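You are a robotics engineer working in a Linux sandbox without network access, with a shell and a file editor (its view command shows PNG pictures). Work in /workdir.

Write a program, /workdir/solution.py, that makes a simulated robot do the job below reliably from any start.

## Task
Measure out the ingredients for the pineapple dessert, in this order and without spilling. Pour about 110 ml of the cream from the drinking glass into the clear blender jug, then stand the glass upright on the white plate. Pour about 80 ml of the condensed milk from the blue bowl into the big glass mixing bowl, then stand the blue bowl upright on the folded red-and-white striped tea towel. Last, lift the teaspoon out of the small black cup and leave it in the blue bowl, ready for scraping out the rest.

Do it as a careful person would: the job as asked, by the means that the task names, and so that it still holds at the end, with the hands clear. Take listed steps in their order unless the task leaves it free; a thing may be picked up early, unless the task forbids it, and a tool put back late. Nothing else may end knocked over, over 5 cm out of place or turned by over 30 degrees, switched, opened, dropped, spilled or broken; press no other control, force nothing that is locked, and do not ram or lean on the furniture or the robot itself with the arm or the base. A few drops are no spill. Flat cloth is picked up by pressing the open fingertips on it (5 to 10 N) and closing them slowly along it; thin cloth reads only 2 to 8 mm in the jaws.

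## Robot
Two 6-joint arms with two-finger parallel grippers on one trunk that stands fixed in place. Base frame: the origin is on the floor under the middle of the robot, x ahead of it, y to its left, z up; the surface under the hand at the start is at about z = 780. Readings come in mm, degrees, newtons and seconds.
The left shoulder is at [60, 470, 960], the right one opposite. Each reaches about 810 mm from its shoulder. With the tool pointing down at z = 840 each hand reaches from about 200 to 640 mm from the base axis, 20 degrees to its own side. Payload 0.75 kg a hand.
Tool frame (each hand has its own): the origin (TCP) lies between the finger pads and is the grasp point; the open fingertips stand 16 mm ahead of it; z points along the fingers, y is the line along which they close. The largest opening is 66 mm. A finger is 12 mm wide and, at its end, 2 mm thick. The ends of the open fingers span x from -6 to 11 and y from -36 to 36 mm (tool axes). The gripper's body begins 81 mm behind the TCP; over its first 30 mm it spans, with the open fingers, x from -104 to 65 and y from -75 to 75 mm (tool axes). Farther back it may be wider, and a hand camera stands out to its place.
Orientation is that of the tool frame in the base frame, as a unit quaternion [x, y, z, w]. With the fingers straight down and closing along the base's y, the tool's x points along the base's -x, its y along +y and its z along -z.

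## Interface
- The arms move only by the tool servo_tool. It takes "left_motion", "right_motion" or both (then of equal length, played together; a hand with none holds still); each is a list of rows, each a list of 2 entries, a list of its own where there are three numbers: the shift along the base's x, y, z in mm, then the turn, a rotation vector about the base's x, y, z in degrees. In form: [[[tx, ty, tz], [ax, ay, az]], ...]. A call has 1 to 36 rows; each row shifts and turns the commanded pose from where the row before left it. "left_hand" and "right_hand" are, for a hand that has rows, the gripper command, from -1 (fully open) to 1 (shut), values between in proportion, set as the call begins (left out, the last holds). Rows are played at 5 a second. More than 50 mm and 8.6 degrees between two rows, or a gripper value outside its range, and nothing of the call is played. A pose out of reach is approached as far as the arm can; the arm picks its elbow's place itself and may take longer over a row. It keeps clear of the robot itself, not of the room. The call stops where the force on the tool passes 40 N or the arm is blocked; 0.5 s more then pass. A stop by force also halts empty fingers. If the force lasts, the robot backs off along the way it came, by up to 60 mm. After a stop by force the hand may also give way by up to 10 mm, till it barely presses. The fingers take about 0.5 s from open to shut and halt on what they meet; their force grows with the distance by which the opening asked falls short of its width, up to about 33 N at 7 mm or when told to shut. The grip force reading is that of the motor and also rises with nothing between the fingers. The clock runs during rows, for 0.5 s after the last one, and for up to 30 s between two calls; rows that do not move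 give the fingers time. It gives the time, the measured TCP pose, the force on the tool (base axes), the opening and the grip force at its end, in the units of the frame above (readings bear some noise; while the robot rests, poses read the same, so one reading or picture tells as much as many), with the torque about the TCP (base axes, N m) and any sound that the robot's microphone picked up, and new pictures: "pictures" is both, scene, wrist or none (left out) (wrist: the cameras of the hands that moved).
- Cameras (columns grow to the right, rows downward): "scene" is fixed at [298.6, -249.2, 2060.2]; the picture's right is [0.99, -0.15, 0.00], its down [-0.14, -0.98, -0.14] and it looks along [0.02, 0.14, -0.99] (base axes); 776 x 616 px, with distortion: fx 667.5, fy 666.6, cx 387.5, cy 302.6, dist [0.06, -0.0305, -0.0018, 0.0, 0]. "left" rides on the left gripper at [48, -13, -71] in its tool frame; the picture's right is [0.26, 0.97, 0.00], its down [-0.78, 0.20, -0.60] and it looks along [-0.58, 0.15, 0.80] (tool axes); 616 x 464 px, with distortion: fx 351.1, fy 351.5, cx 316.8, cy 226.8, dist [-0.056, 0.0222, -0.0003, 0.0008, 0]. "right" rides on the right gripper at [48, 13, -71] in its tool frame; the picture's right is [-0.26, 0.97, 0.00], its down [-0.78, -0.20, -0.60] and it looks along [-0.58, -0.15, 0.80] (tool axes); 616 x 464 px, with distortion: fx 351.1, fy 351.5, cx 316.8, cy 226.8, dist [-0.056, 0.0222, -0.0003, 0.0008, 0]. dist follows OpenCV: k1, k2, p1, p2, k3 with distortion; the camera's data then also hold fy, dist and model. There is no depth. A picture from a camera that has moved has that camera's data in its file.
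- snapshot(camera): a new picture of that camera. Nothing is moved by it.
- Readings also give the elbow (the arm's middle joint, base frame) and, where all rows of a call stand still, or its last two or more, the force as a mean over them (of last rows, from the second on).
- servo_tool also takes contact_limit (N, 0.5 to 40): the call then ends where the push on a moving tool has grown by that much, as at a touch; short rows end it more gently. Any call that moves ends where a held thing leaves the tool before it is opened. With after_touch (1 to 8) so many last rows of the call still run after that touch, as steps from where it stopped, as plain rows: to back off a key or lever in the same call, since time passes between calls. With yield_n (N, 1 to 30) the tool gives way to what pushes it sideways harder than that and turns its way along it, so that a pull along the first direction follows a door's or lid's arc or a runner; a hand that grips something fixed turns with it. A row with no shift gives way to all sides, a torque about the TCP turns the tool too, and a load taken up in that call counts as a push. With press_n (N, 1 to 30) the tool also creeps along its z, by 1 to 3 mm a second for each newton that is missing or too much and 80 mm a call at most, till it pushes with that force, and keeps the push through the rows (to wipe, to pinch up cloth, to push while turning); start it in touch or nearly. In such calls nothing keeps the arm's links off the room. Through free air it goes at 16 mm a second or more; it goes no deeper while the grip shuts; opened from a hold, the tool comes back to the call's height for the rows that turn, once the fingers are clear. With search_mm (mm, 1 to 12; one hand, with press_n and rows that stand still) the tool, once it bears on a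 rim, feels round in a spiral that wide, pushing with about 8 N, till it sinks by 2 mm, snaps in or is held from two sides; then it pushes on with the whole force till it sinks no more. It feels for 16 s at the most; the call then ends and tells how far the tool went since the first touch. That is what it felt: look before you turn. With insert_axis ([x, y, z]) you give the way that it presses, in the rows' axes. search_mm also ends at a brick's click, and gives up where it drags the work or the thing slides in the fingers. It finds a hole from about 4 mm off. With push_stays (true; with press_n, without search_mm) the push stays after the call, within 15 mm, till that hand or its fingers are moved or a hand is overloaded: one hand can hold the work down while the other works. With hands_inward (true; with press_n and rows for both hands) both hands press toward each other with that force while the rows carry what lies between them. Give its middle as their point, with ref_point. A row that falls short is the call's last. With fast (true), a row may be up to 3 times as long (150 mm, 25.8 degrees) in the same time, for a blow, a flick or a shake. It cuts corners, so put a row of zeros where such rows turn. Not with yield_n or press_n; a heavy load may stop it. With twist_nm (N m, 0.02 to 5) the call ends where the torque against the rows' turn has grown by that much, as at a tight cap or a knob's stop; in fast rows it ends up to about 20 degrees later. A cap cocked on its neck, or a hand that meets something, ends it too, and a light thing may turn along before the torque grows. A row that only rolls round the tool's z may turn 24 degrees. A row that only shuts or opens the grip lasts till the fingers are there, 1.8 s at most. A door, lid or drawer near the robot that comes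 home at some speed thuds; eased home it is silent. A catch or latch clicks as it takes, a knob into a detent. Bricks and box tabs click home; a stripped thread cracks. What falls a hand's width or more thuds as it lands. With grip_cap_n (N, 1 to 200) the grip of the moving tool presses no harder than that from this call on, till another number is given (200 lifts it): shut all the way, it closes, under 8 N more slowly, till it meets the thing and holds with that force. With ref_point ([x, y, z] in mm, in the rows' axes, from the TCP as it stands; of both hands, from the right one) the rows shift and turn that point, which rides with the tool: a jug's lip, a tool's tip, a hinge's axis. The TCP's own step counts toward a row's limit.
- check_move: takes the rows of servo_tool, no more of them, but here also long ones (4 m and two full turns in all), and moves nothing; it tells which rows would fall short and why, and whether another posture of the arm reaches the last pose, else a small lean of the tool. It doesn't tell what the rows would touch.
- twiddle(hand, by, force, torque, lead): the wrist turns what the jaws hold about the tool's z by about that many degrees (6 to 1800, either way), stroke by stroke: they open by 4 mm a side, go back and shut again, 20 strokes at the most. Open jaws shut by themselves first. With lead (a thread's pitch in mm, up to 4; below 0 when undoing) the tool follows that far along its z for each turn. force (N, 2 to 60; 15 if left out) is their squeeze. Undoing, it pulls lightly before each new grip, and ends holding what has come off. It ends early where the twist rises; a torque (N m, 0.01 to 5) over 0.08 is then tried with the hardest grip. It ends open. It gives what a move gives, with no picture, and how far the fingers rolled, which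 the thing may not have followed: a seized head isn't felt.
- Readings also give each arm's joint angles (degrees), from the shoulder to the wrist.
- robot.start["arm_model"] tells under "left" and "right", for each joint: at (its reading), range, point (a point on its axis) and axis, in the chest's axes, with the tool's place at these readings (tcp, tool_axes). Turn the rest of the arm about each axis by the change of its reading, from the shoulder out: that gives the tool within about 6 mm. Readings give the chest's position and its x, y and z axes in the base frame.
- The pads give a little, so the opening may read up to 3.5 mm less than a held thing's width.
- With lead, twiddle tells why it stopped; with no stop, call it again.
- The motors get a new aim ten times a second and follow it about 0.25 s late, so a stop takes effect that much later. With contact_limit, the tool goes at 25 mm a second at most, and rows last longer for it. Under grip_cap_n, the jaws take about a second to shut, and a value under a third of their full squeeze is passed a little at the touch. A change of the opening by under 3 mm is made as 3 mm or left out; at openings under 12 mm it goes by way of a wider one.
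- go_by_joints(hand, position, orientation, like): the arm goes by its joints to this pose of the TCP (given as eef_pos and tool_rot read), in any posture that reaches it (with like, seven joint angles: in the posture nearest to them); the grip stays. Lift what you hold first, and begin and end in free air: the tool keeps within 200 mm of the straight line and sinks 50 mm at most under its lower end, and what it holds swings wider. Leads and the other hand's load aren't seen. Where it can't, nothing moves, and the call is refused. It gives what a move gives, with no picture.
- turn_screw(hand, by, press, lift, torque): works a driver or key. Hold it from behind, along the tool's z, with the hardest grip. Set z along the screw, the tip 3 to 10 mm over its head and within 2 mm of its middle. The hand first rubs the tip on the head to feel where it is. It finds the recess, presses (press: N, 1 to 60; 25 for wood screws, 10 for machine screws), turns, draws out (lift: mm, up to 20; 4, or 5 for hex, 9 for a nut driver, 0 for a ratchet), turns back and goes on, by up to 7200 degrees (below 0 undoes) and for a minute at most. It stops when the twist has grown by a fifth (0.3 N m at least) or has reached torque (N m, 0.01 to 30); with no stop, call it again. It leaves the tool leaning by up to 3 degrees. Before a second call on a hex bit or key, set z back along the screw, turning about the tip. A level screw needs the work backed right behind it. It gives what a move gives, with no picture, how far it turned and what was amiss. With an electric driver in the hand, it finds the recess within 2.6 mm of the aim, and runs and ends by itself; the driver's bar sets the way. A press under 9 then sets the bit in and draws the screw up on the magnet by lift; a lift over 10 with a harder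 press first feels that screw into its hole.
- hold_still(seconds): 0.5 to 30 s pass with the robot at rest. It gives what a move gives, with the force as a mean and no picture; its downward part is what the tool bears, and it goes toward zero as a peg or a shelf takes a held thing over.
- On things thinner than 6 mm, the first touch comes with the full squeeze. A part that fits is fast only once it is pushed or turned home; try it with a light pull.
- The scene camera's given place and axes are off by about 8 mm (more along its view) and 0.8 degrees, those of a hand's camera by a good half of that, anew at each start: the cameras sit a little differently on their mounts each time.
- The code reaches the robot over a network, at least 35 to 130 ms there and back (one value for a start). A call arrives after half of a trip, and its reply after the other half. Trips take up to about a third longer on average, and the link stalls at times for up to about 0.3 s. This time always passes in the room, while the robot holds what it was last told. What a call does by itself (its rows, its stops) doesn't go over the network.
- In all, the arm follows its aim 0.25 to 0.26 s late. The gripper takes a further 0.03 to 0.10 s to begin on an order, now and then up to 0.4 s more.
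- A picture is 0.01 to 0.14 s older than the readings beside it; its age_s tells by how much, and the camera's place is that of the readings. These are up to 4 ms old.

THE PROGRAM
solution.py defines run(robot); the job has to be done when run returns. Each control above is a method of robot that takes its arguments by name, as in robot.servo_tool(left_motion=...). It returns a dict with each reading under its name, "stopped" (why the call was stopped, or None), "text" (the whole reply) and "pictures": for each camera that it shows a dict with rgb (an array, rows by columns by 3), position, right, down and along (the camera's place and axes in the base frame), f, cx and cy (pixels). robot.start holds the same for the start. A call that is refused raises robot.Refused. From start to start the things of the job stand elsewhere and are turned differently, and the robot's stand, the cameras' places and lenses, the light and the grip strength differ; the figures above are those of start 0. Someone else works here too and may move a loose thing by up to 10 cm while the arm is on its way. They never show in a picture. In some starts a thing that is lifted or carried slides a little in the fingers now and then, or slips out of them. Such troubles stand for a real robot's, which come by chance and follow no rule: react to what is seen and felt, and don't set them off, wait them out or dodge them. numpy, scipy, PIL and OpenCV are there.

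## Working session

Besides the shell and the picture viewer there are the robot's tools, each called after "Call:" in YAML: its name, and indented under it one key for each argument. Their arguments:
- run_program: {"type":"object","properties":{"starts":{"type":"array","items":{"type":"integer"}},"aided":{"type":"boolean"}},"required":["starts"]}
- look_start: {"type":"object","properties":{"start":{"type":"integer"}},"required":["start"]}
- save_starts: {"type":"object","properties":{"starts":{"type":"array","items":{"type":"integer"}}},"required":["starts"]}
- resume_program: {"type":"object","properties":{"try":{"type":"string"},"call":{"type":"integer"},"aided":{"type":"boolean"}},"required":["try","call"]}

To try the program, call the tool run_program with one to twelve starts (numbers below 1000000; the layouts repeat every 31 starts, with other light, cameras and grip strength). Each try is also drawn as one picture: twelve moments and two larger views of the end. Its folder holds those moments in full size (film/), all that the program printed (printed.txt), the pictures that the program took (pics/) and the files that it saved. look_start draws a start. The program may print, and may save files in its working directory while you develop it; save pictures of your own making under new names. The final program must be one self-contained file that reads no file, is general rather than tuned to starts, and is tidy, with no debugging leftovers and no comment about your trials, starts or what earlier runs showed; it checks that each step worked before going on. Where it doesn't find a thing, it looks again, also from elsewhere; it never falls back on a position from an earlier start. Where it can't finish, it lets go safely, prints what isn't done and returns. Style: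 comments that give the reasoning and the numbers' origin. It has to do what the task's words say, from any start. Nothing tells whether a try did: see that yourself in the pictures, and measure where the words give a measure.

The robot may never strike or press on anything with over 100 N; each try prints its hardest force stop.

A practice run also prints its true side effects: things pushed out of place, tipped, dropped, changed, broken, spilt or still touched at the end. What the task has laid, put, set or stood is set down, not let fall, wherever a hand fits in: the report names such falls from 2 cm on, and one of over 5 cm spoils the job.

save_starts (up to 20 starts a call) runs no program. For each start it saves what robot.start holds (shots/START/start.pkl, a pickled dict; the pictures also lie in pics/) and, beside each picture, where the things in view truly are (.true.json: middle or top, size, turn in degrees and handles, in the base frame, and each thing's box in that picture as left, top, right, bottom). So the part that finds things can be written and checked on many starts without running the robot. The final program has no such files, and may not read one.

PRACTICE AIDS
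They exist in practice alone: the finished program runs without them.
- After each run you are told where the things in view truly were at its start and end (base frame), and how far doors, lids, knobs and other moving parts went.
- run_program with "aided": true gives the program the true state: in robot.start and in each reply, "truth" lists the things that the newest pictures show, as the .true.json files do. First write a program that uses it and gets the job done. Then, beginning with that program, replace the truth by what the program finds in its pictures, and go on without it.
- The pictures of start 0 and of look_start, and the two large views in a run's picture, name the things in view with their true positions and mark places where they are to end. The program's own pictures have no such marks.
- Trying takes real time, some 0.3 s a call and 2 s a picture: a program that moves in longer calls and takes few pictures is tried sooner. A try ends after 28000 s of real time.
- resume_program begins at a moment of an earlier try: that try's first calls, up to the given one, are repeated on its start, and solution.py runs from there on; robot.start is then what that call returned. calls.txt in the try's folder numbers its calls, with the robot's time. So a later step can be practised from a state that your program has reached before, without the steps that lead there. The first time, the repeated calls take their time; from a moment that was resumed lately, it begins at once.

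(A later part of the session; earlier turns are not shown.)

View /workdir/dev/s.jpg

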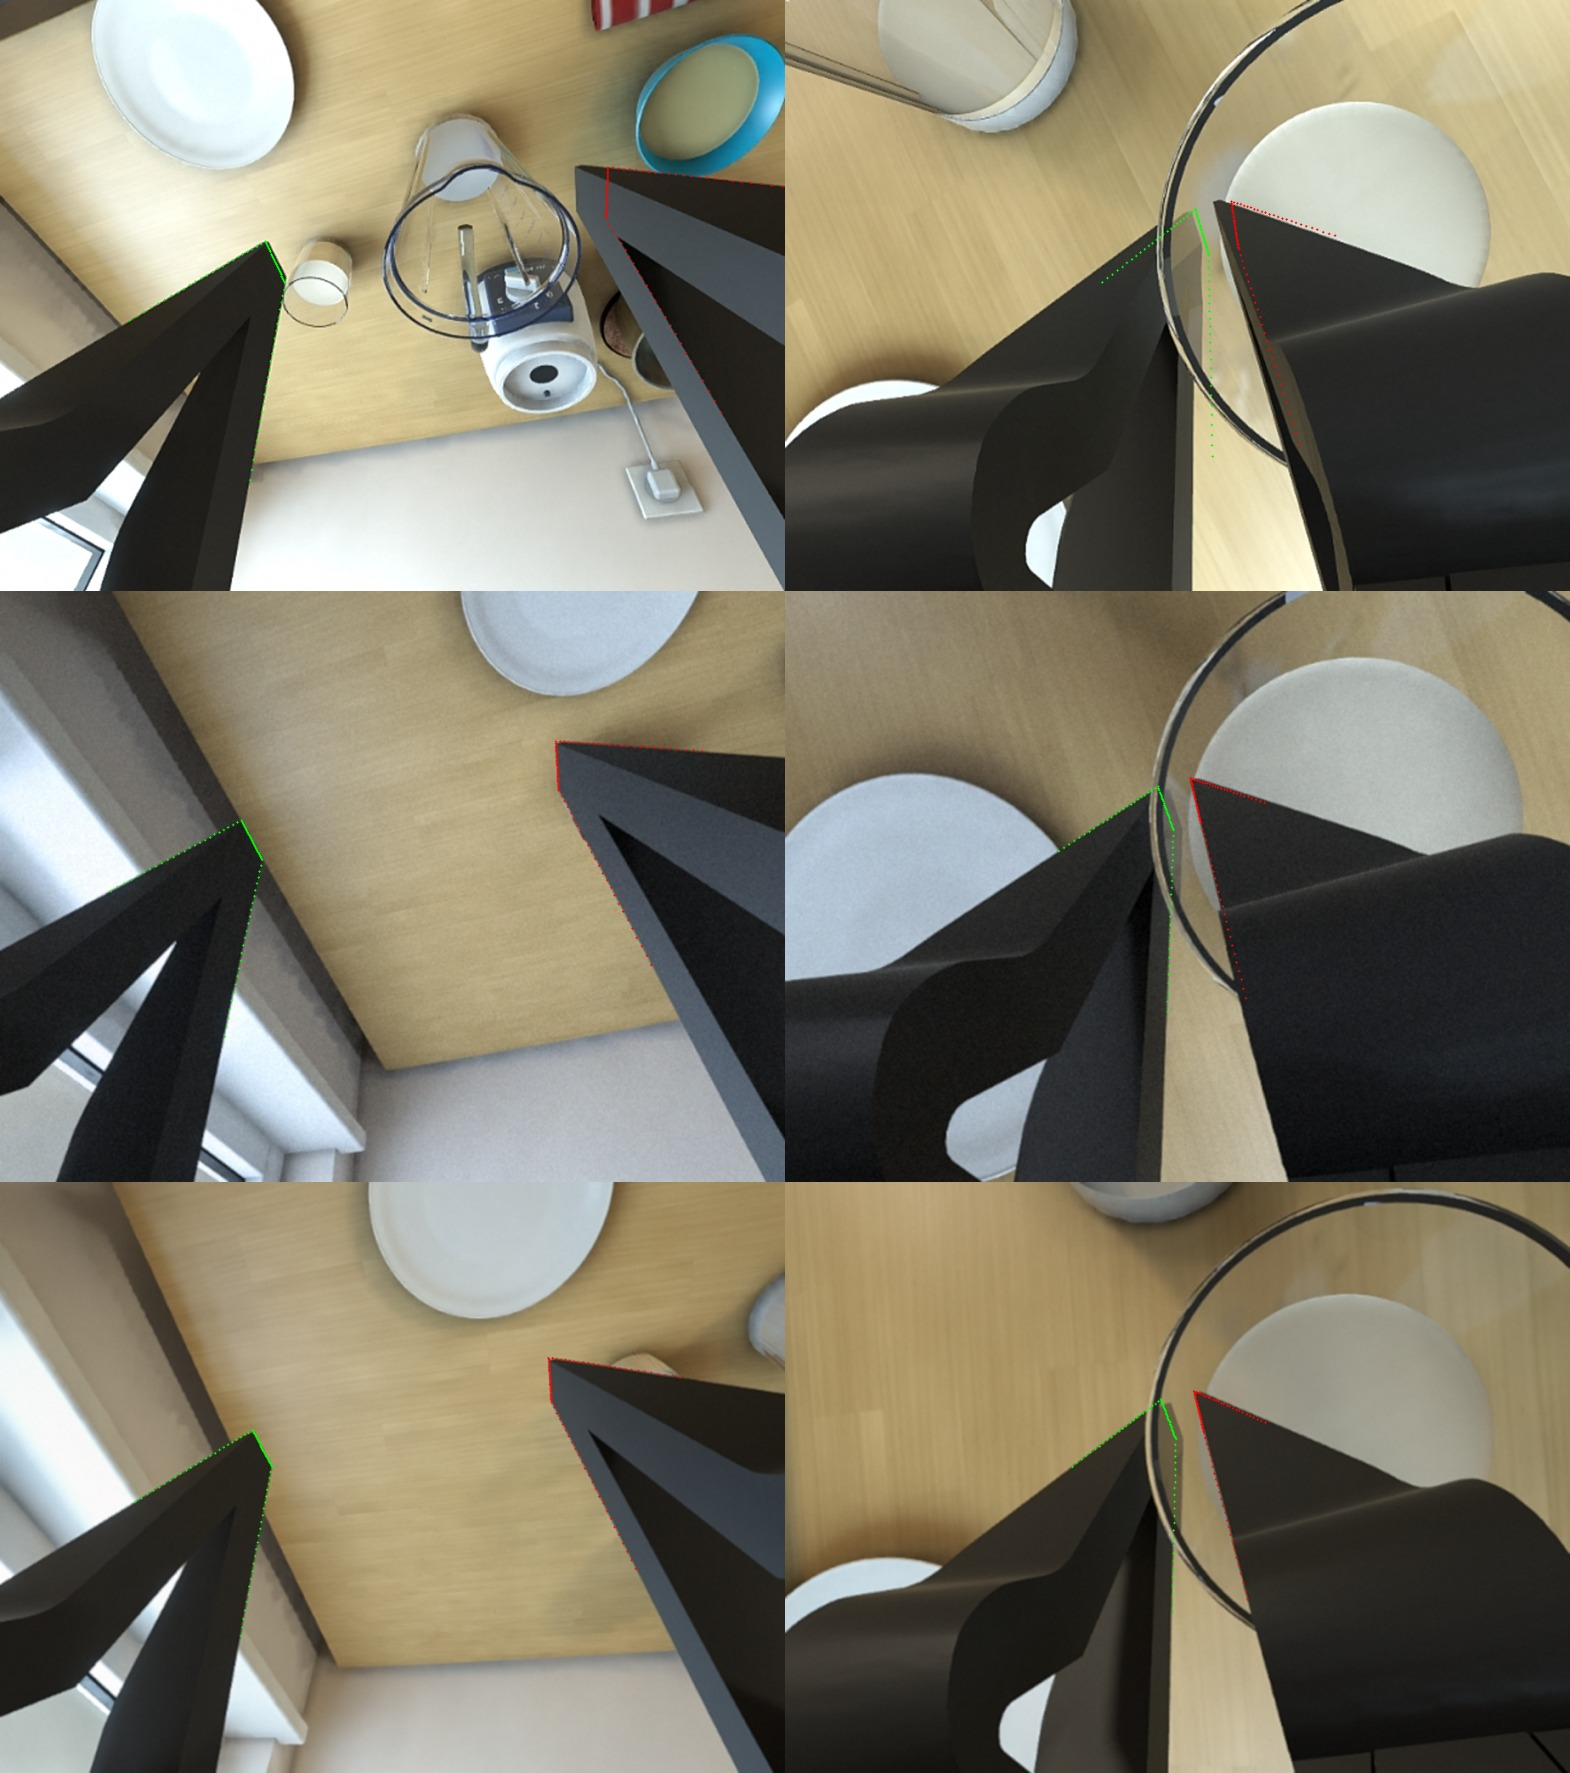

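```bash
cd /workdir/dev/src; wc -l *.py; cat a_geo.py b_eye.py
```

```text
  171 a_geo.py
  181 b_eye.py
  209 c_vessel.py
   63 c_zspoon.py
  153 d_hand.py
  115 e_room.py
  328 f_portion.py
  128 g_spoon.py
   29 y_run.py
   33 z_dbg.py
 1410 total
import copy
from contextlib import suppress
from dataclasses import dataclass
from itertools import product

import cv2
import numpy as np
from numpy.linalg import inv, norm
from scipy import ndimage
from scipy.spatial.transform import Rotation

X, Y, Z = np.eye(3)
DEG = 180 / np.pi
TABLE = 780.0
WIDE, HALF_OPEN = 66, 33


class Trouble(Exception):
    """A step did not work out."""


class Dropped(Trouble):
    """What the hand held has left the fingers."""


class Unseen(Trouble):
    """A picture does not show what it should."""


def pose(p=(0, 0, 0), R=np.eye(3)):
    T = np.eye(4)
    T[:3, :3], T[:3, 3] = R, p
    return T


def turn(axis, degrees=1.0):
    return pose(R=cv2.Rodrigues(np.multiply(axis, degrees / DEG))[0])


def rotvec(T):
    return Rotation.from_matrix(T[:3, :3]).as_rotvec(degrees=True)


def apply(T, points):
    return np.asarray(points, float) @ T[:3, :3].T + T[:3, 3]


def unit(v):
    return v / max(norm(v), 1e-9)


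def angle(a, b):
    return np.arctan2(norm(np.cross(a, b)), np.dot(a, b)) * DEG


def turn_onto(a, b):
    return turn(unit(np.cross(a, b)), angle(a, b))


def heading(degrees):
    return turn(Z, degrees)[:3, 0]


def raised(T, height):
    return pose(height * Z) @ T


def upright(place, yaw):
    return pose(place) @ turn(Z, yaw)


def yaw_of(T):
    return np.arctan2(T[1, 0], T[0, 0]) * DEG


def step_between(A, B):
    """Shift and turn from pose A to pose B, in the base's axes."""
    return B[:3, 3] - A[:3, 3], rotvec(B @ inv(A))


def stepped(T, shift, rotation):
    return pose(T[:3, 3] + shift, (turn(rotation) @ T)[:3, :3])


def eased(n):
    """n fractions up to 1 that start and end slowly."""
    return (1 - np.cos(np.arange(1, n + 1) * np.pi / n)) / 2


def line(A, B, pace):
    """Poses from A to B; at most pace mm and pace / 5 degrees from one to the next."""
    shift, rotation = step_between(A, B)
    n = int(np.pi / 2 * max(norm(shift), 5 * norm(rotation)) / pace) + 1
    return [stepped(A, shift * s, rotation * s) for s in eased(n)]


def solve(misfit, x, outlier, rounds=4):
    """Gauss-Newton steps; errors larger than `outlier` count less and less."""
    for _ in range(rounds):
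        errors = misfit(x)
        J = np.column_stack([(misfit(x + d) - errors) / 0.01 for d in 0.01 * np.eye(len(x))])
        weighted = J.T / (1 + (errors / outlier) ** 2)
        x = x - np.linalg.solve(weighted @ J, weighted @ errors)
    return x


UPPER, FORE, WRIST, CRANK = 305.9, 300.0, 200.0, 11.31
JOINT_LOW = np.array([-175, -104, 33, -175, 15, -175])
JOINT_HIGH = np.array([175, 70, 178, 175, 126, 175])
SHOULDERS = {"left": np.array([60, 470, 960]), "right": np.array([60, -470, 960])}


def joints(side, T):
    w = T[:3, 3] - WRIST * T[:3, 2] - SHOULDERS[side]
    d = np.clip(norm(w), 50, UPPER + FORE - 0.01)
    base, rise = np.arctan2([w[1], w[2]], [w[0], norm(w[:2])]) * DEG
    a, b = (np.arccos((near**2 + d**2 - far**2) / (2 * near * d)) * DEG for near, far in ((UPPER, FORE), (FORE, UPPER)))
    x, y, z = ((turn(Z, base) @ turn(Y, b - rise))[:3, :3].T @ T[:3, :3]).T
    wrist = np.array([np.arctan2(z[1], -z[2]), np.arccos(np.clip(z[0], -1, 1)), np.arctan2(y[0], -x[0])]) * DEG
    return np.r_[base, 90 - rise - a - CRANK, a + b + CRANK, wrist]


def elbow_at(side, q):
    return SHOULDERS[side] + UPPER * (turn(Z, q[0]) @ turn(Y, q[1] + CRANK))[:3, 2]


def tool_at(side, q):
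    forearm = turn(Z, q[0]) @ turn(Y, q[1] + q[2] - 90)
    z, y, x = (forearm @ turn(X, q[3]) @ turn(Y, q[4]) @ turn(X, q[5]))[:3, :3].T
    return pose(elbow_at(side, q) + FORE * forearm[:3, 0] + WRIST * z, np.column_stack([-x, y, z]))


def swing(side, A, B):
    """Poses from A to B with all joints turning evenly."""
    a, b = joints(side, A), joints(side, B)
    n = int(max(np.abs(b - a).sum() / 6, norm(B[:3, 3] - A[:3, 3]) / 25)) + 1
    return [tool_at(side, a + (b - a) * (i + 1) / n) for i in range(n)]


def hand_balls(width):
    fingers = [(0, s * (width / 2 + y), z, r) for s in (1, -1) for y, z, r in ((2, 10, 7), (7, -12, 14), (16, -45, 26))]
    rail = [(0, y, -103, 30) for y in (-52, -25, 0, 25, 52)]
    return np.array(fingers + rail + [(-48, 0, -108, 30), (-82, 0, -108, 30), (48, 0, -88, 22), (0, 0, -150, 40), (0, 0, -200, 42)])


def gap(points, radii, obstacles):
    x, y, radius, foot, top = np.array(obstacles, float).T[..., None]
    beside = np.maximum(np.hypot(points[:, 0] - x, points[:, 1] - y) - radius, 0)
    above = np.maximum(np.maximum(points[:, 2] - top, foot - points[:, 2]), 0)
    return (np.hypot(beside, above) - radii).min()


def clearance(side, poses, obstacles, width, load=None):
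    balls = hand_balls(width)
    if load is not None:
        balls = np.vstack([balls, np.column_stack([load, np.zeros(len(load))])])
    forearms = [np.linspace(apply(T, -WRIST * Z), elbow_at(side, joints(side, T)), 4)[1:] for T in poses]
    points = np.vstack([apply(T, balls[:, :3]) for T in poses] + forearms)
    return gap(points, np.r_[np.tile(balls[:, 3], len(poses)), [45] * 3 * len(poses)], obstacles)


def joint_room(side, poses):
    q = np.array([joints(side, T) for T in poses])
    if np.abs(np.diff(q, axis=0)).max(initial=0) > 150:
        return -100
    return np.minimum(q - JOINT_LOW, JOINT_HIGH - q).min()


def merit(side, poses, obstacles, width, load=None):
    clear, room = clearance(side, poses, obstacles, width, load), joint_room(side, poses)
    return min(clear, 1.5 * room, 40) + 0.1 * min(clear, 45) + 0.1 * min(room, 35)


def mount_of(side):
    s = 1 if side == "right" else -1
    axes = [[-0.256 * s, -0.7757, -0.577], [0.9667, -0.2053 * s, -0.1526 * s], [0, -0.5967, 0.8024]]
    return pose((48, 12.7 * s, -71.5), Rotation.from_matrix(axes).as_matrix())


class Camera:
    """A picture with the pose T that it was taken from. Hidden pixels are NaN."""

    def __init__(self, picture):
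        self.rgb = picture["rgb"].astype(np.float32)
        axes = np.column_stack([picture[k] for k in ("right", "down", "along")])
        self.T = pose(picture["position"], Rotation.from_matrix(axes).as_matrix())
        self.f = np.array([picture["f"], picture.get("fy", picture["f"])])
        self.centre = np.array([picture["cx"], picture["cy"]])
        self.dist = picture.get("dist", np.zeros(5))

    def placed(self, T):
        other = copy.copy(self)
        other.T = T
        return other

    def seen_from(self, frame):
        return self.placed(inv(frame) @ self.T)

    def project(self, points):
        c = (points - self.T[:3, 3]) @ self.T[:3, :3]
        x, y = (np.clip(c[..., i] / np.maximum(c[..., 2], 1), -2, 2) for i in (0, 1))
        k1, k2, p1, p2, k3 = self.dist
        r2 = x * x + y * y
        g = 1 + r2 * (k1 + r2 * (k2 + r2 * k3))
        u = x * g + 2 * p1 * x * y + p2 * (r2 + 2 * x * x)
        v = y * g + 2 * p2 * x * y + p1 * (r2 + 2 * y * y)
        return np.stack([u, v], -1) * self.f + self.centre

    def across(self, points, ahead):
        """Pixels of a curve's points and its normals there; ahead: points a little farther along."""
        uv = self.project(points)
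        d = self.project(ahead) - uv
        return uv, np.stack([d[..., 1], -d[..., 0]], -1) / (norm(d, axis=-1, keepdims=True) + 1e-9)

    def colours(self, uv):
        return cv2.remap(self.rgb, uv.astype(np.float32), None, cv2.INTER_LINEAR, borderValue=(np.nan,) * 3)

    def hide(self, outlines):
        mask = np.zeros(self.rgb.shape[:2], np.uint8)
        for uv in outlines:
            cv2.fillConvexPoly(mask, cv2.convexHull(uv.astype(np.int32)), 1)
        self.rgb = np.where(cv2.dilate(mask, np.ones((7, 7)))[..., None], np.float32("nan"), self.rgb)


GREY = (1 / 3, 1 / 3, 1 / 3)


def find_edges(camera, uv, normals, span, mix):
    t = np.arange(-span - 3, span + 3.1, 0.25)
    profile = camera.colours(uv[:, None] + normals[:, None] * t[:, None])
    slope = 4 * ndimage.gaussian_filter1d(profile, 4, axis=1, order=1, truncate=2.5)
    response = norm(slope, axis=2) if mix is None else -slope @ mix
    response = np.nan_to_num(response, nan=-1e3)
    near = np.flatnonzero(np.abs(t) <= span)
    best = near[response[:, near].argmax(1)]
    a, b, c = (response[np.arange(len(uv)), best + k] for k in (-1, 0, 1))
    peak = (b > a) & (b >= c) & (np.minimum(a, c) > -1e3)
    at = t[best] + peak * 0.125 * (a - c) / np.minimum(a - 2 * b + c, -1e-6)
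    return uv + normals * at[:, None], peak * b


FINGER = np.array([[14.0, 12.5, -11.6], [8.6, 0.2, 15.8], [-1.4, -0.2, 14.9], [-14.6, 3.4, -21.6]])


def on_fingers(points, width):
    return [((points + [0, width / 2, 0]) * [1, s, 1])[::s] for s in (1, -1)]


def fit_mount(side, camera, width):
    edges = [(a, b, n) for c in on_fingers(FINGER, width) for a, b, n in zip(c, c[1:], (14, 4, 14))]
    P = np.vstack([np.linspace(a, b, n + 2)[1:-1] for a, b, n in edges])
    ahead = P + np.vstack([np.tile((b - a) / 100, (n, 1)) for a, b, n in edges])
    nominal = mount_of(side)

    def mounted(x):
        return camera.placed(pose(x[:3]) @ nominal @ turn(x[3:]))

    shifts = np.mgrid[-12:13, -12:13, -12:13].reshape(3, -1).T
    uv, normals = camera.placed(nominal).across(P - shifts[:, None], ahead - shifts[:, None])
    outer, inner = (np.log(camera.colours(uv + s * normals).sum(-1) + 30) for s in (-3, 3))
    x = np.r_[shifts[np.nan_to_num(np.clip(outer - inner, -0.6, 0.6)).mean(1).argmax()], 0.0, 0, 0]
    for span in (5, 2):
        uv, normals = mounted(x).across(P, ahead)
        found, strength = find_edges(camera, uv, normals, span, GREY)
        weights = normals * (strength > 2)[:, None] / 0.3
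        x = solve(lambda x: np.r_[((mounted(x).project(P) - found) * weights).sum(1), x[:3] / 5, x[3:] / 0.4], x, span)
    return mounted(x).T


AROUND = np.arange(120) * 2 * np.pi / 120


def ring(radius, z=0.0, a=AROUND):
    return np.stack(np.broadcast_arrays(radius * np.cos(a), radius * np.sin(a), z), -1)


def finger_outlines(camera, width):
    wedge = np.vstack([FINGER, 2 * FINGER[0] - FINGER[1], 1.8 * FINGER[3] - 0.8 * FINGER[2]])
    root = np.vstack([ring(28, y, AROUND[::5])[:, [0, 2, 1]] + [-2, 0, -51] for y in (11, 28)])
    roots = [camera.project(P) for P in on_fingers(root, width)]
    return [camera.project(P) for P in on_fingers(wedge, width)] + [np.vstack([uv, uv + [0, 500]]) for uv in roots]


LIGHT, BLUE, RED = range(3)


def shades(rgb):
    r, g, b = np.moveaxis(np.log(rgb + 8), -1, 0)
    return np.log(rgb.mean(-1) + 8), b - r, r - g


def match(camera, pattern, centre, reach, step, in_view):
    pad = int(max(max(sum(pairs, ())) for _, _, pairs, _ in pattern) / step) + 2
    nx, ny = np.ceil(np.broadcast_to(reach, 2) / step).astype(int)
    grid = centre + step * np.moveaxis(np.mgrid[-nx - pad : nx + pad + 1, -ny - pad : ny + pad + 1, :1], 0, -1)[:, :, 0]
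    plans = {z: shades(camera.colours(camera.project(grid + z * Z))) for z in {term[0] for term in pattern}}

    def shifted(plan, dx, dy):
        move = np.array([[1, 0, pad + dy / step], [0, 1, pad + dx / step]])
        return cv2.warpAffine(plan, move, (2 * ny + 1, 2 * nx + 1), flags=cv2.INTER_LINEAR | cv2.WARP_INVERSE_MAP)

    spokes = ring(1, a=AROUND[::3])[:, :2]
    votes = cast = 0
    for z, shade, pairs, full in pattern:
        for spoke in spokes:
            at = {r: shifted(plans[z][shade], *(r * spoke)) for r in set(sum(pairs, ()))}
            vote = np.clip(np.min([at[more] - at[less] for more, less in pairs], 0) / full, -1, 1)
            votes, cast = votes + np.nan_to_num(vote), cast + np.isfinite(vote)
    score = votes / np.maximum(cast, in_view * len(spokes) * len(pattern))
    best = np.unravel_index(score.argmax(), score.shape)
    blobs = ndimage.label(score >= score[best] - 0.06)[0]
    return grid[pad:-pad, pad:-pad][blobs == blobs[best]].mean(0), score[best]


@dataclass(eq=False)
class Thing:
    name: str
    top: float
    pattern: list
    solids: list
    in_view: float = 0.45
    filled: list = None

    @property
    def radius(self):
        return max(solid[0] for solid in self.solids)


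GLASS = Thing("drinking glass", 872, [(0, LIGHT, ((43, 38.3), (33.5, 38.3)), 0.06), (-42, BLUE, ((27, 42),), 0.12), (-42, LIGHT, ((27, 42),), 0.15)], [(40, 780, 872)])
JUG = Thing("blender jug", 1001, [(0, LIGHT, ((80, 73.5),), 0.25), (0, BLUE, ((73.5, 80),), 0.15), (-209, BLUE, ((39, 53),), 0.25)], [(62, 780, 880), (78, 880, 1001)])
PLATE = Thing("white plate", 800, [(0, BLUE, ((94, 105),), 0.3), (0, LIGHT, ((94, 105),), 0.2), (0, BLUE, ((70, 110),), 0.3)], [(100, 780, 800)])
BOWL = Thing("blue bowl", 841, [(0, BLUE, ((62, 72),), 0.8), (0, BLUE, ((62, 35),), 0.8)], [(67, 780, 841)])
MIXING_BOWL = Thing("mixing bowl", 881, [(0, LIGHT, ((120, 112),), 0.08), (-98, LIGHT, ((38, 50),), 0.06), (-98, LIGHT, ((68, 56),), 0.04)], [(95, 780, 830), (115, 830, 881)],
                    filled=[(0, LIGHT, ((120, 112),), 0.08), (0, LIGHT, ((122, 110),), 0.05), (-90, LIGHT, ((40, 74),), 0.12)])
TOWEL = Thing("tea towel", 798, [(0, RED, ((r, 122),), 0.5) for r in (30, 55, 76)], [(105, 780, 799)], in_view=0.9)
CUP = Thing("black cup", 836, [(0, LIGHT, ((41, 29),), 0.6), (0, LIGHT, ((41, 15),), 0.6), (0, RED, ((41, 25),), 0.15)], [(35, 780, 836), (70, 850, 890)])
PAN = Thing("saucepan", 878, [(0, BLUE, ((93, 102),), 0.25), (0, LIGHT, ((93, 86),), 0.2)], [(98, 780, 882)])
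THINGS = [GLASS, JUG, PLATE, BOWL, MIXING_BOWL, TOWEL, CUP]


def jug_handle(camera, axis):
    a = AROUND[:, None]

    def light(radius, z, aside=0):
        return shades(camera.colours(camera.project(axis + ring(np.array(radius), z, a + aside / DEG))))[LIGHT]

    radii = np.arange(100, 121, 2)
    spot = np.minimum(light(radii, -14, -9), light(radii, -14, 9)) - light(radii, -14)
    radii = np.arange(80, 88)
    spout = np.minimum(light(radii + 5, 0, 180), np.minimum(light(radii, 0, 160), light(radii, 0, 200))) - light(radii, 0, 180)
    score = sum(np.nan_to_num(np.clip(cue, 0, 0.6)).max(1) for cue in (spot, spout))
    return AROUND[ndimage.gaussian_filter1d(score, 1, mode="wrap").argmax()] * DEG
```

```bash
cd /workdir/dev/src; cat c_vessel.py c_zspoon.py
```

```text
@dataclass
class Vessel:
    thing: Thing
    side: str
    receiver: Thing
    stand: Thing
    stand_z: float
    millilitres: float
    rim: float
    foot: float
    depths: tuple
    radii: tuple
    rim_mix: tuple
    clear: bool
    band: tuple
    beside: tuple
    pool_mix: tuple
    hue_step: float
    grip_radius: float
    grip_depth: float
    play: float
    flare: float
    lip: float
    yaws: range
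    look_from: float
    run_off: float
    least_overlap: float

    @property
    def height(self):
        return self.thing.top - TABLE

    def inside(self, depth):
        return np.interp(depth, self.depths, self.radii)

    def volume(self, level):
        depth = np.linspace(level, self.depths[-1], 100)
        return np.mean(np.pi * self.inside(depth) ** 2) * (depth[-1] - level) / 1000

    def tilt_keeping(self, volume):
        tilts = np.arange(1.0, 90)
        depth = np.linspace(0, self.depths[-1], 200)
        r = self.inside(depth)
        chord = np.clip((r[0] - depth / np.tan(tilts / DEG)[:, None]) / r, -1, 1)
        kept = (r**2 * (np.arccos(chord) - chord * np.sqrt(1 - chord**2))).mean(1) * depth[-1] / 1000
        return np.interp(-volume, -kept, tilts)

    def shore(self, level, slope, a=AROUND):
        depth = level
        for _ in range(5):
            depth = level - self.inside(depth) * (slope[0] * np.cos(a) + slope[1] * np.sin(a))
        return ring(self.inside(depth), -depth, a)

    def outline(self):
        return np.vstack([ring(r, -self.height * s, AROUND[::8]) for s, r in zip((0, 0.5, 1), np.linspace(self.rim + 1, self.foot, 3))])

    def grip(self, lift=0.0):
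        downward = pose(R=np.column_stack([Y, X, -Z]))
        return pose(-self.grip_radius * X) @ turn(Y, -self.flare) @ pose((lift - self.grip_depth) * Z) @ downward @ turn(Y, 35)


CREAM = Vessel(
    GLASS, "right", JUG, PLATE, stand_z=789, millilitres=110, rim=37.3, foot=35, depths=(0, 84), radii=(37.7, 33.3),
    rim_mix=(0.7, 0, -0.3), clear=True, band=(37.6, 38.8), beside=(35, 41.5), pool_mix=None, hue_step=0.25,
    grip_radius=35.5, grip_depth=10, play=6, flare=0, lip=-12, yaws=range(-35, 41, 5), look_from=175, run_off=6, least_overlap=13,
)
MILK = Vessel(
    BOWL, "left", MIXING_BOWL, TOWEL, stand_z=798, millilitres=80, rim=66.5, foot=42, depths=(0, 22.5, 33, 54), radii=(64, 55.6, 50.3, 38),
    rim_mix=(-1, 0, 1), clear=False, band=(65,), beside=(68,), pool_mix=(1, 0, -0.3), hue_step=0.8,
    grip_radius=64, grip_depth=13, play=0.5, flare=20, lip=0, yaws=range(-90, 21, 5), look_from=230, run_off=10, least_overlap=17,
)


@dataclass
class Sighting:
    """A vessel's pose, its level and the vertical, and how much of rim and shore bears them out."""

    V: np.ndarray
    level: float
    up: np.ndarray
    rim_share: float
    pool_share: float


def seen_inside(vessel, camera, points):
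    """Which of these points on the wall face the camera with their inner side."""
    flare = (vessel.inside(-points[:, 2] - 2) - vessel.inside(2 - points[:, 2])) / 4
    to_camera = camera.T[:3, 3] - points
    inward = -(to_camera[:, :2] * points[:, :2]).sum(1) / norm(points[:, :2], axis=1)
    return (inward + flare * to_camera[:, 2]) / norm(to_camera, axis=1) > 0.06 + 0.4 * flare


def shades_at(camera, poses, points):
    """Shades at these points of a vessel, for each of its trial poses."""
    return shades(camera.colours(camera.project(points @ poses[:, :3, :3].transpose(0, 2, 1) + poses[:, None, :3, 3])))


def rim_votes(vessel, camera, poses, a):
    """For each pose and each point round the rim: from -1 to 1, how much it looks like the rim.

    The bowl's is bluer than anything round it. The glass's is darker than what lies beside it or,
    where it catches the light, bluer.
    """

    def at(radius):
        light, blue, _ = shades_at(camera, poses, ring(radius, a=a))
        return blue - light * vessel.clear

    band, beside = (np.fmax.reduce([at(radius) for radius in radii]) for radii in (vessel.band, vessel.beside))
    return np.clip((band - beside) / 0.5, -1, 1)


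def search_vessel(vessel, camera, V, up, about, spread, levels=None):
    """The best of many trial poses round V, shifted and turned in the frame `about` by up to spread,
    and of levels in the given range. The best trials are tried again with less and less scatter."""

    def likeness(points, poses):  # 1 for the pool's hue, falling to 0 for that of what lies round it
        return np.maximum(1 - np.abs(shades_at(camera, poses, points)[BLUE] - hue) / vessel.hue_step, 0)

    if levels:
        hue = np.nanmedian(shades_at(camera, V[None], ring(np.linspace(3, 25, 6)[:, None], -levels[0]).reshape(-1, 3))[BLUE])
    random, a = np.random.default_rng(0), AROUND[::3]
    x = random.uniform(-1, 1, (N0, 7))
    for scatter in (0.25, 0.17, 0.11, 0.07, 0.04, 0.02, 0):
        moves = np.tile(np.eye(4), (len(x), 1, 1))
        moves[:, :3, 3], moves[:, :3, :3] = x[:, :3] * spread[:3], Rotation.from_rotvec(x[:, 3:6] * spread[3:], degrees=True).as_matrix()
        poses = about @ moves @ inv(about) @ V
        votes = np.nan_to_num(rim_votes(vessel, camera, poses, a))
        level = np.interp(x[:, 6:], (-1, 1), levels or (0, 0))
        if levels:
            u = (up @ poses[:, :3, :3]).T[..., None]
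            shore, margin = vessel.shore(level, -u[:2] / u[2], a), (0.02 + scatter / 2) * np.array([1, 1, 0])
            votes += np.nan_to_num(likeness(shore * (1 - margin), poses) - likeness(shore * (1 + margin), poses)) * PW
        order = np.argsort(0.02 * (x[:, :6] ** 2).sum(1) - votes.mean(1))
        x = np.repeat(x[order[:50]], 40, axis=0) + scatter * random.normal(size=(2000, 7)) * (np.arange(2000) % 40 > 0)[:, None]
    return poses[order[0]], level[order[0], 0]


def fit_vessel(vessel, camera, V, level, up, standing):
    """Fit rim and, if level is given, shore to the edges in the picture.

    The unknowns are the vessel's shift and tilt, the level, and the pool's slope in the vessel.
    """

    def placed(x):
        return V @ pose(x[:3]) @ turn([x[3], x[4], 0])

    def slope(x):
        return x[6:] / DEG * (not standing)

    def curves(x, a=AROUND):
        return [ring(vessel.rim, 0.0, a)] + ([vessel.shore(x[5], slope(x), a)] if level else [])

    def off_level(x):
        u = up @ placed(x)[:3, :3]
        return (u[:2] / u[2] + slope(x)) * DEG * bool(standing or level)

    def off_pads(x):  # the pads' middle plane lies 2.8 mm inside the rim's edge
        _, _, lean, aside = placed(x)[1]
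        return (aside - vessel.rim * np.sqrt(1 - lean**2) + 2.8) / vessel.play * (not standing)

    x = np.r_[np.zeros(5), level, 0, 0]
    x[6:] = -off_level(x)
    guess = x.copy()
    pixels_per_mm = camera.f[0] / norm(V[:3, 3] - camera.T[:3, 3])
    for span in np.maximum(np.array([1.5, 1, 0.7, 0.5]) * pixels_per_mm, 2):
        eye, edges = camera.seen_from(placed(x)), []
        for points, ahead, mix, all_round in zip(curves(x), curves(x, AROUND + 0.01), (vessel.rim_mix, vessel.pool_mix), (vessel.clear, False)):
            uv, normals = eye.across(points, ahead)
            found, strength = find_edges(eye, uv, -normals, span, mix)
            in_view = np.isfinite(eye.colours(uv[None])[0, :, 0]) & (seen_inside(vessel, eye, points - 2 * Z) | all_round)
            good = in_view & (strength > max(2.0, 0.2 * np.percentile(strength, 90)))
            edges.append((found, normals * good[:, None], good, in_view))

        def misfit(x):  # edges in pixels, and what was expected in units of its likely error
            eye = camera.seen_from(placed(x))
            off_edges = [((eye.project(P) - found) * normals).sum(1) for P, (found, normals, _, _) in zip(curves(x), edges)]
            return np.concatenate(off_edges + [(x - guess) / 10, off_level(x) / (3 if standing else 1), [off_pads(x)]])

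        outlier = np.r_[[span / 4] * len(AROUND) * len(edges), [np.inf] * 11]
        x = solve(misfit, solve(misfit, x, 4 * outlier, 2), outlier)
    _, _, good, in_view = map(np.array, zip(*edges))
    good &= np.abs(misfit(x)[:-11].reshape(len(edges), -1)) < 1
    good[0] &= rim_votes(vessel, camera, placed(x)[None], AROUND)[0] > 0.2
    shares = good.sum(1) / np.maximum(in_view.sum(1), len(AROUND) / 4)
    return Sighting(placed(x), x[5], unit(placed(x)[:3, :3] @ np.r_[-slope(x), 1]), *np.r_[shares, 0][:2])


def sight_vessel(vessel, camera, V, up, standing, levels=None):
    """Find a vessel expected at V and, if a range of levels is given, its level; all in the tool frame."""

    def found(V, about, spread, levels=None):
        return fit_vessel(vessel, camera, *search_vessel(vessel, camera, V, up, about, spread, levels), up, standing)

    if not standing:  # it can slide between the pads and swivel about them, but hardly leave their plane
        return found(V, np.eye(4), (8, 4, 12, 5, 20, 5), levels)
    centre, _ = max((match(camera.seen_from(V), vessel.thing.pattern, z * Z, 130, 2, 1) for z in range(-16, 17, 4)), key=lambda m: m[1])
    seen = max((found(G, G, (10, 10, 16, 3, 3, 0)) for G in (V, V @ pose(centre))), key=lambda fit: fit.rim_share)
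    return found(seen.V, seen.V, (1, 1, 2, 6, 6, 0), levels) if levels else seen


def squared(V):
    """A held vessel's pose in the tool frame, spun so that the fingers are at its -x."""
    x, y, _ = -inv(V)[:3, 3]
    return V @ turn(Z, np.arctan2(y, x) * DEG)
import os
PW=float(os.environ.get('PW',.5)); N0=int(os.environ.get('N0',8000))


# The spoon's frame has its origin at the end of the handle, z along the handle toward the head, and
# x out of its upper face. The spoon is 140 mm long; BELLY is the point of the head that it rests on.
BELLY = np.array([-12, 0, 135])
SPOON = np.array([(0, 0, 50), (0, 0, 75), (0, 0, 100), (-5, 15, 120), (-5, -15, 120), BELLY])


def spoon_pose(belly, bearing, slope):
    """The spoon with its handle pointing along the heading `bearing` and rising by `slope`."""
    return upright(belly, bearing) @ turn(Y, -slope) @ pose(R=np.column_stack([Z, Y, -X])) @ pose(-BELLY)


def handle_outline(margin=0.0):
    """Up one edge of the handle, round its end and down the other."""
    z, a = np.arange(4.0, 61, 3), np.linspace(-1.2, 1.2, 9)
    half = np.interp(z, (4, 12, 22, 35, 50, 64), (4.25, 4.35, 4.25, 3.95, 3.3, 2.4)) + margin
    y, z = np.r_[-half[::-1], half[0] * np.sin(a), half], np.r_[z[::-1], 4 - (4 + margin) * np.cos(a), z]
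    return np.column_stack([np.interp(z, (0, 16, 26, 50, 64), (0, -2.5, -2.4, -0.5, 0)), y, z])  # the end curls up


def swung(S, bearing):
    """The spoon turned about the vertical through the end of its handle."""
    return stepped(S, 0, bearing * Z)


def find_spoon(camera, poses, reach, step):
    """The best of these poses, shifted level by up to reach: steel is bluer than the wood round it."""
    n = int(reach / step)
    shifts = step * np.mgrid[-n : n + 1, -n : n + 1, :1].reshape(3, -1).T[:, None]
    outer = handle_outline(3.5)[::2]
    inner = np.maximum(outer * [1, 0, 1], (-9, 0, 4))
    best = (-1, poses[0])
    for S in poses:
        on, off = (shades(camera.colours(camera.project(apply(S, points) + shifts)))[BLUE] for points in (inner, outer))
        votes = np.nan_to_num(np.clip((on - off) / 0.3, -1, 1))
        score = np.minimum(votes, votes[:, ::-1]).mean(1)  # both sides have to agree
        best = max(best, (score.max(), pose(shifts[score.argmax(), 0]) @ S), key=lambda b: b[0])
    return best


def fit_spoon(camera, S):
    """Fit the handle's outline to its edges; its width in the picture gives its distance."""
    points = handle_outline()
    ahead = points + np.gradient(points, axis=0) / 100

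    def eye(x):
        return camera.seen_from(pose(x[:3]) @ swung(S, x[3]))

    x = np.zeros(4)
    for span in (12, 6, 3, 2):
        uv, normals = eye(x).across(points, ahead)
        normals *= np.sign(((uv - uv.mean(0)) * normals).sum())
        found, strength = find_edges(camera, uv, normals, span, (-1, 0, 1))
        weights = normals * (strength > 3)[:, None]
        x = solve(lambda x: np.r_[((eye(x).project(points) - found) * weights).sum(1), x / 5], x, np.r_[[span / 2] * len(points), [np.inf] * 4])
    return pose(x[:3]) @ swung(S, x[3])


def crosses_rim(camera):
    """Whether something breaks the blue rim for 4 degrees, as the handle does; camera in the bowl's frame."""
    blue = shades(camera.colours(camera.project(ring(np.array([[62], [64], [66]]), a=np.arange(360) / DEG))))[BLUE].max(0)
    return ndimage.minimum_filter1d(blue < 0.4 * np.nanmedian(blue), 4, mode="wrap").any()
```

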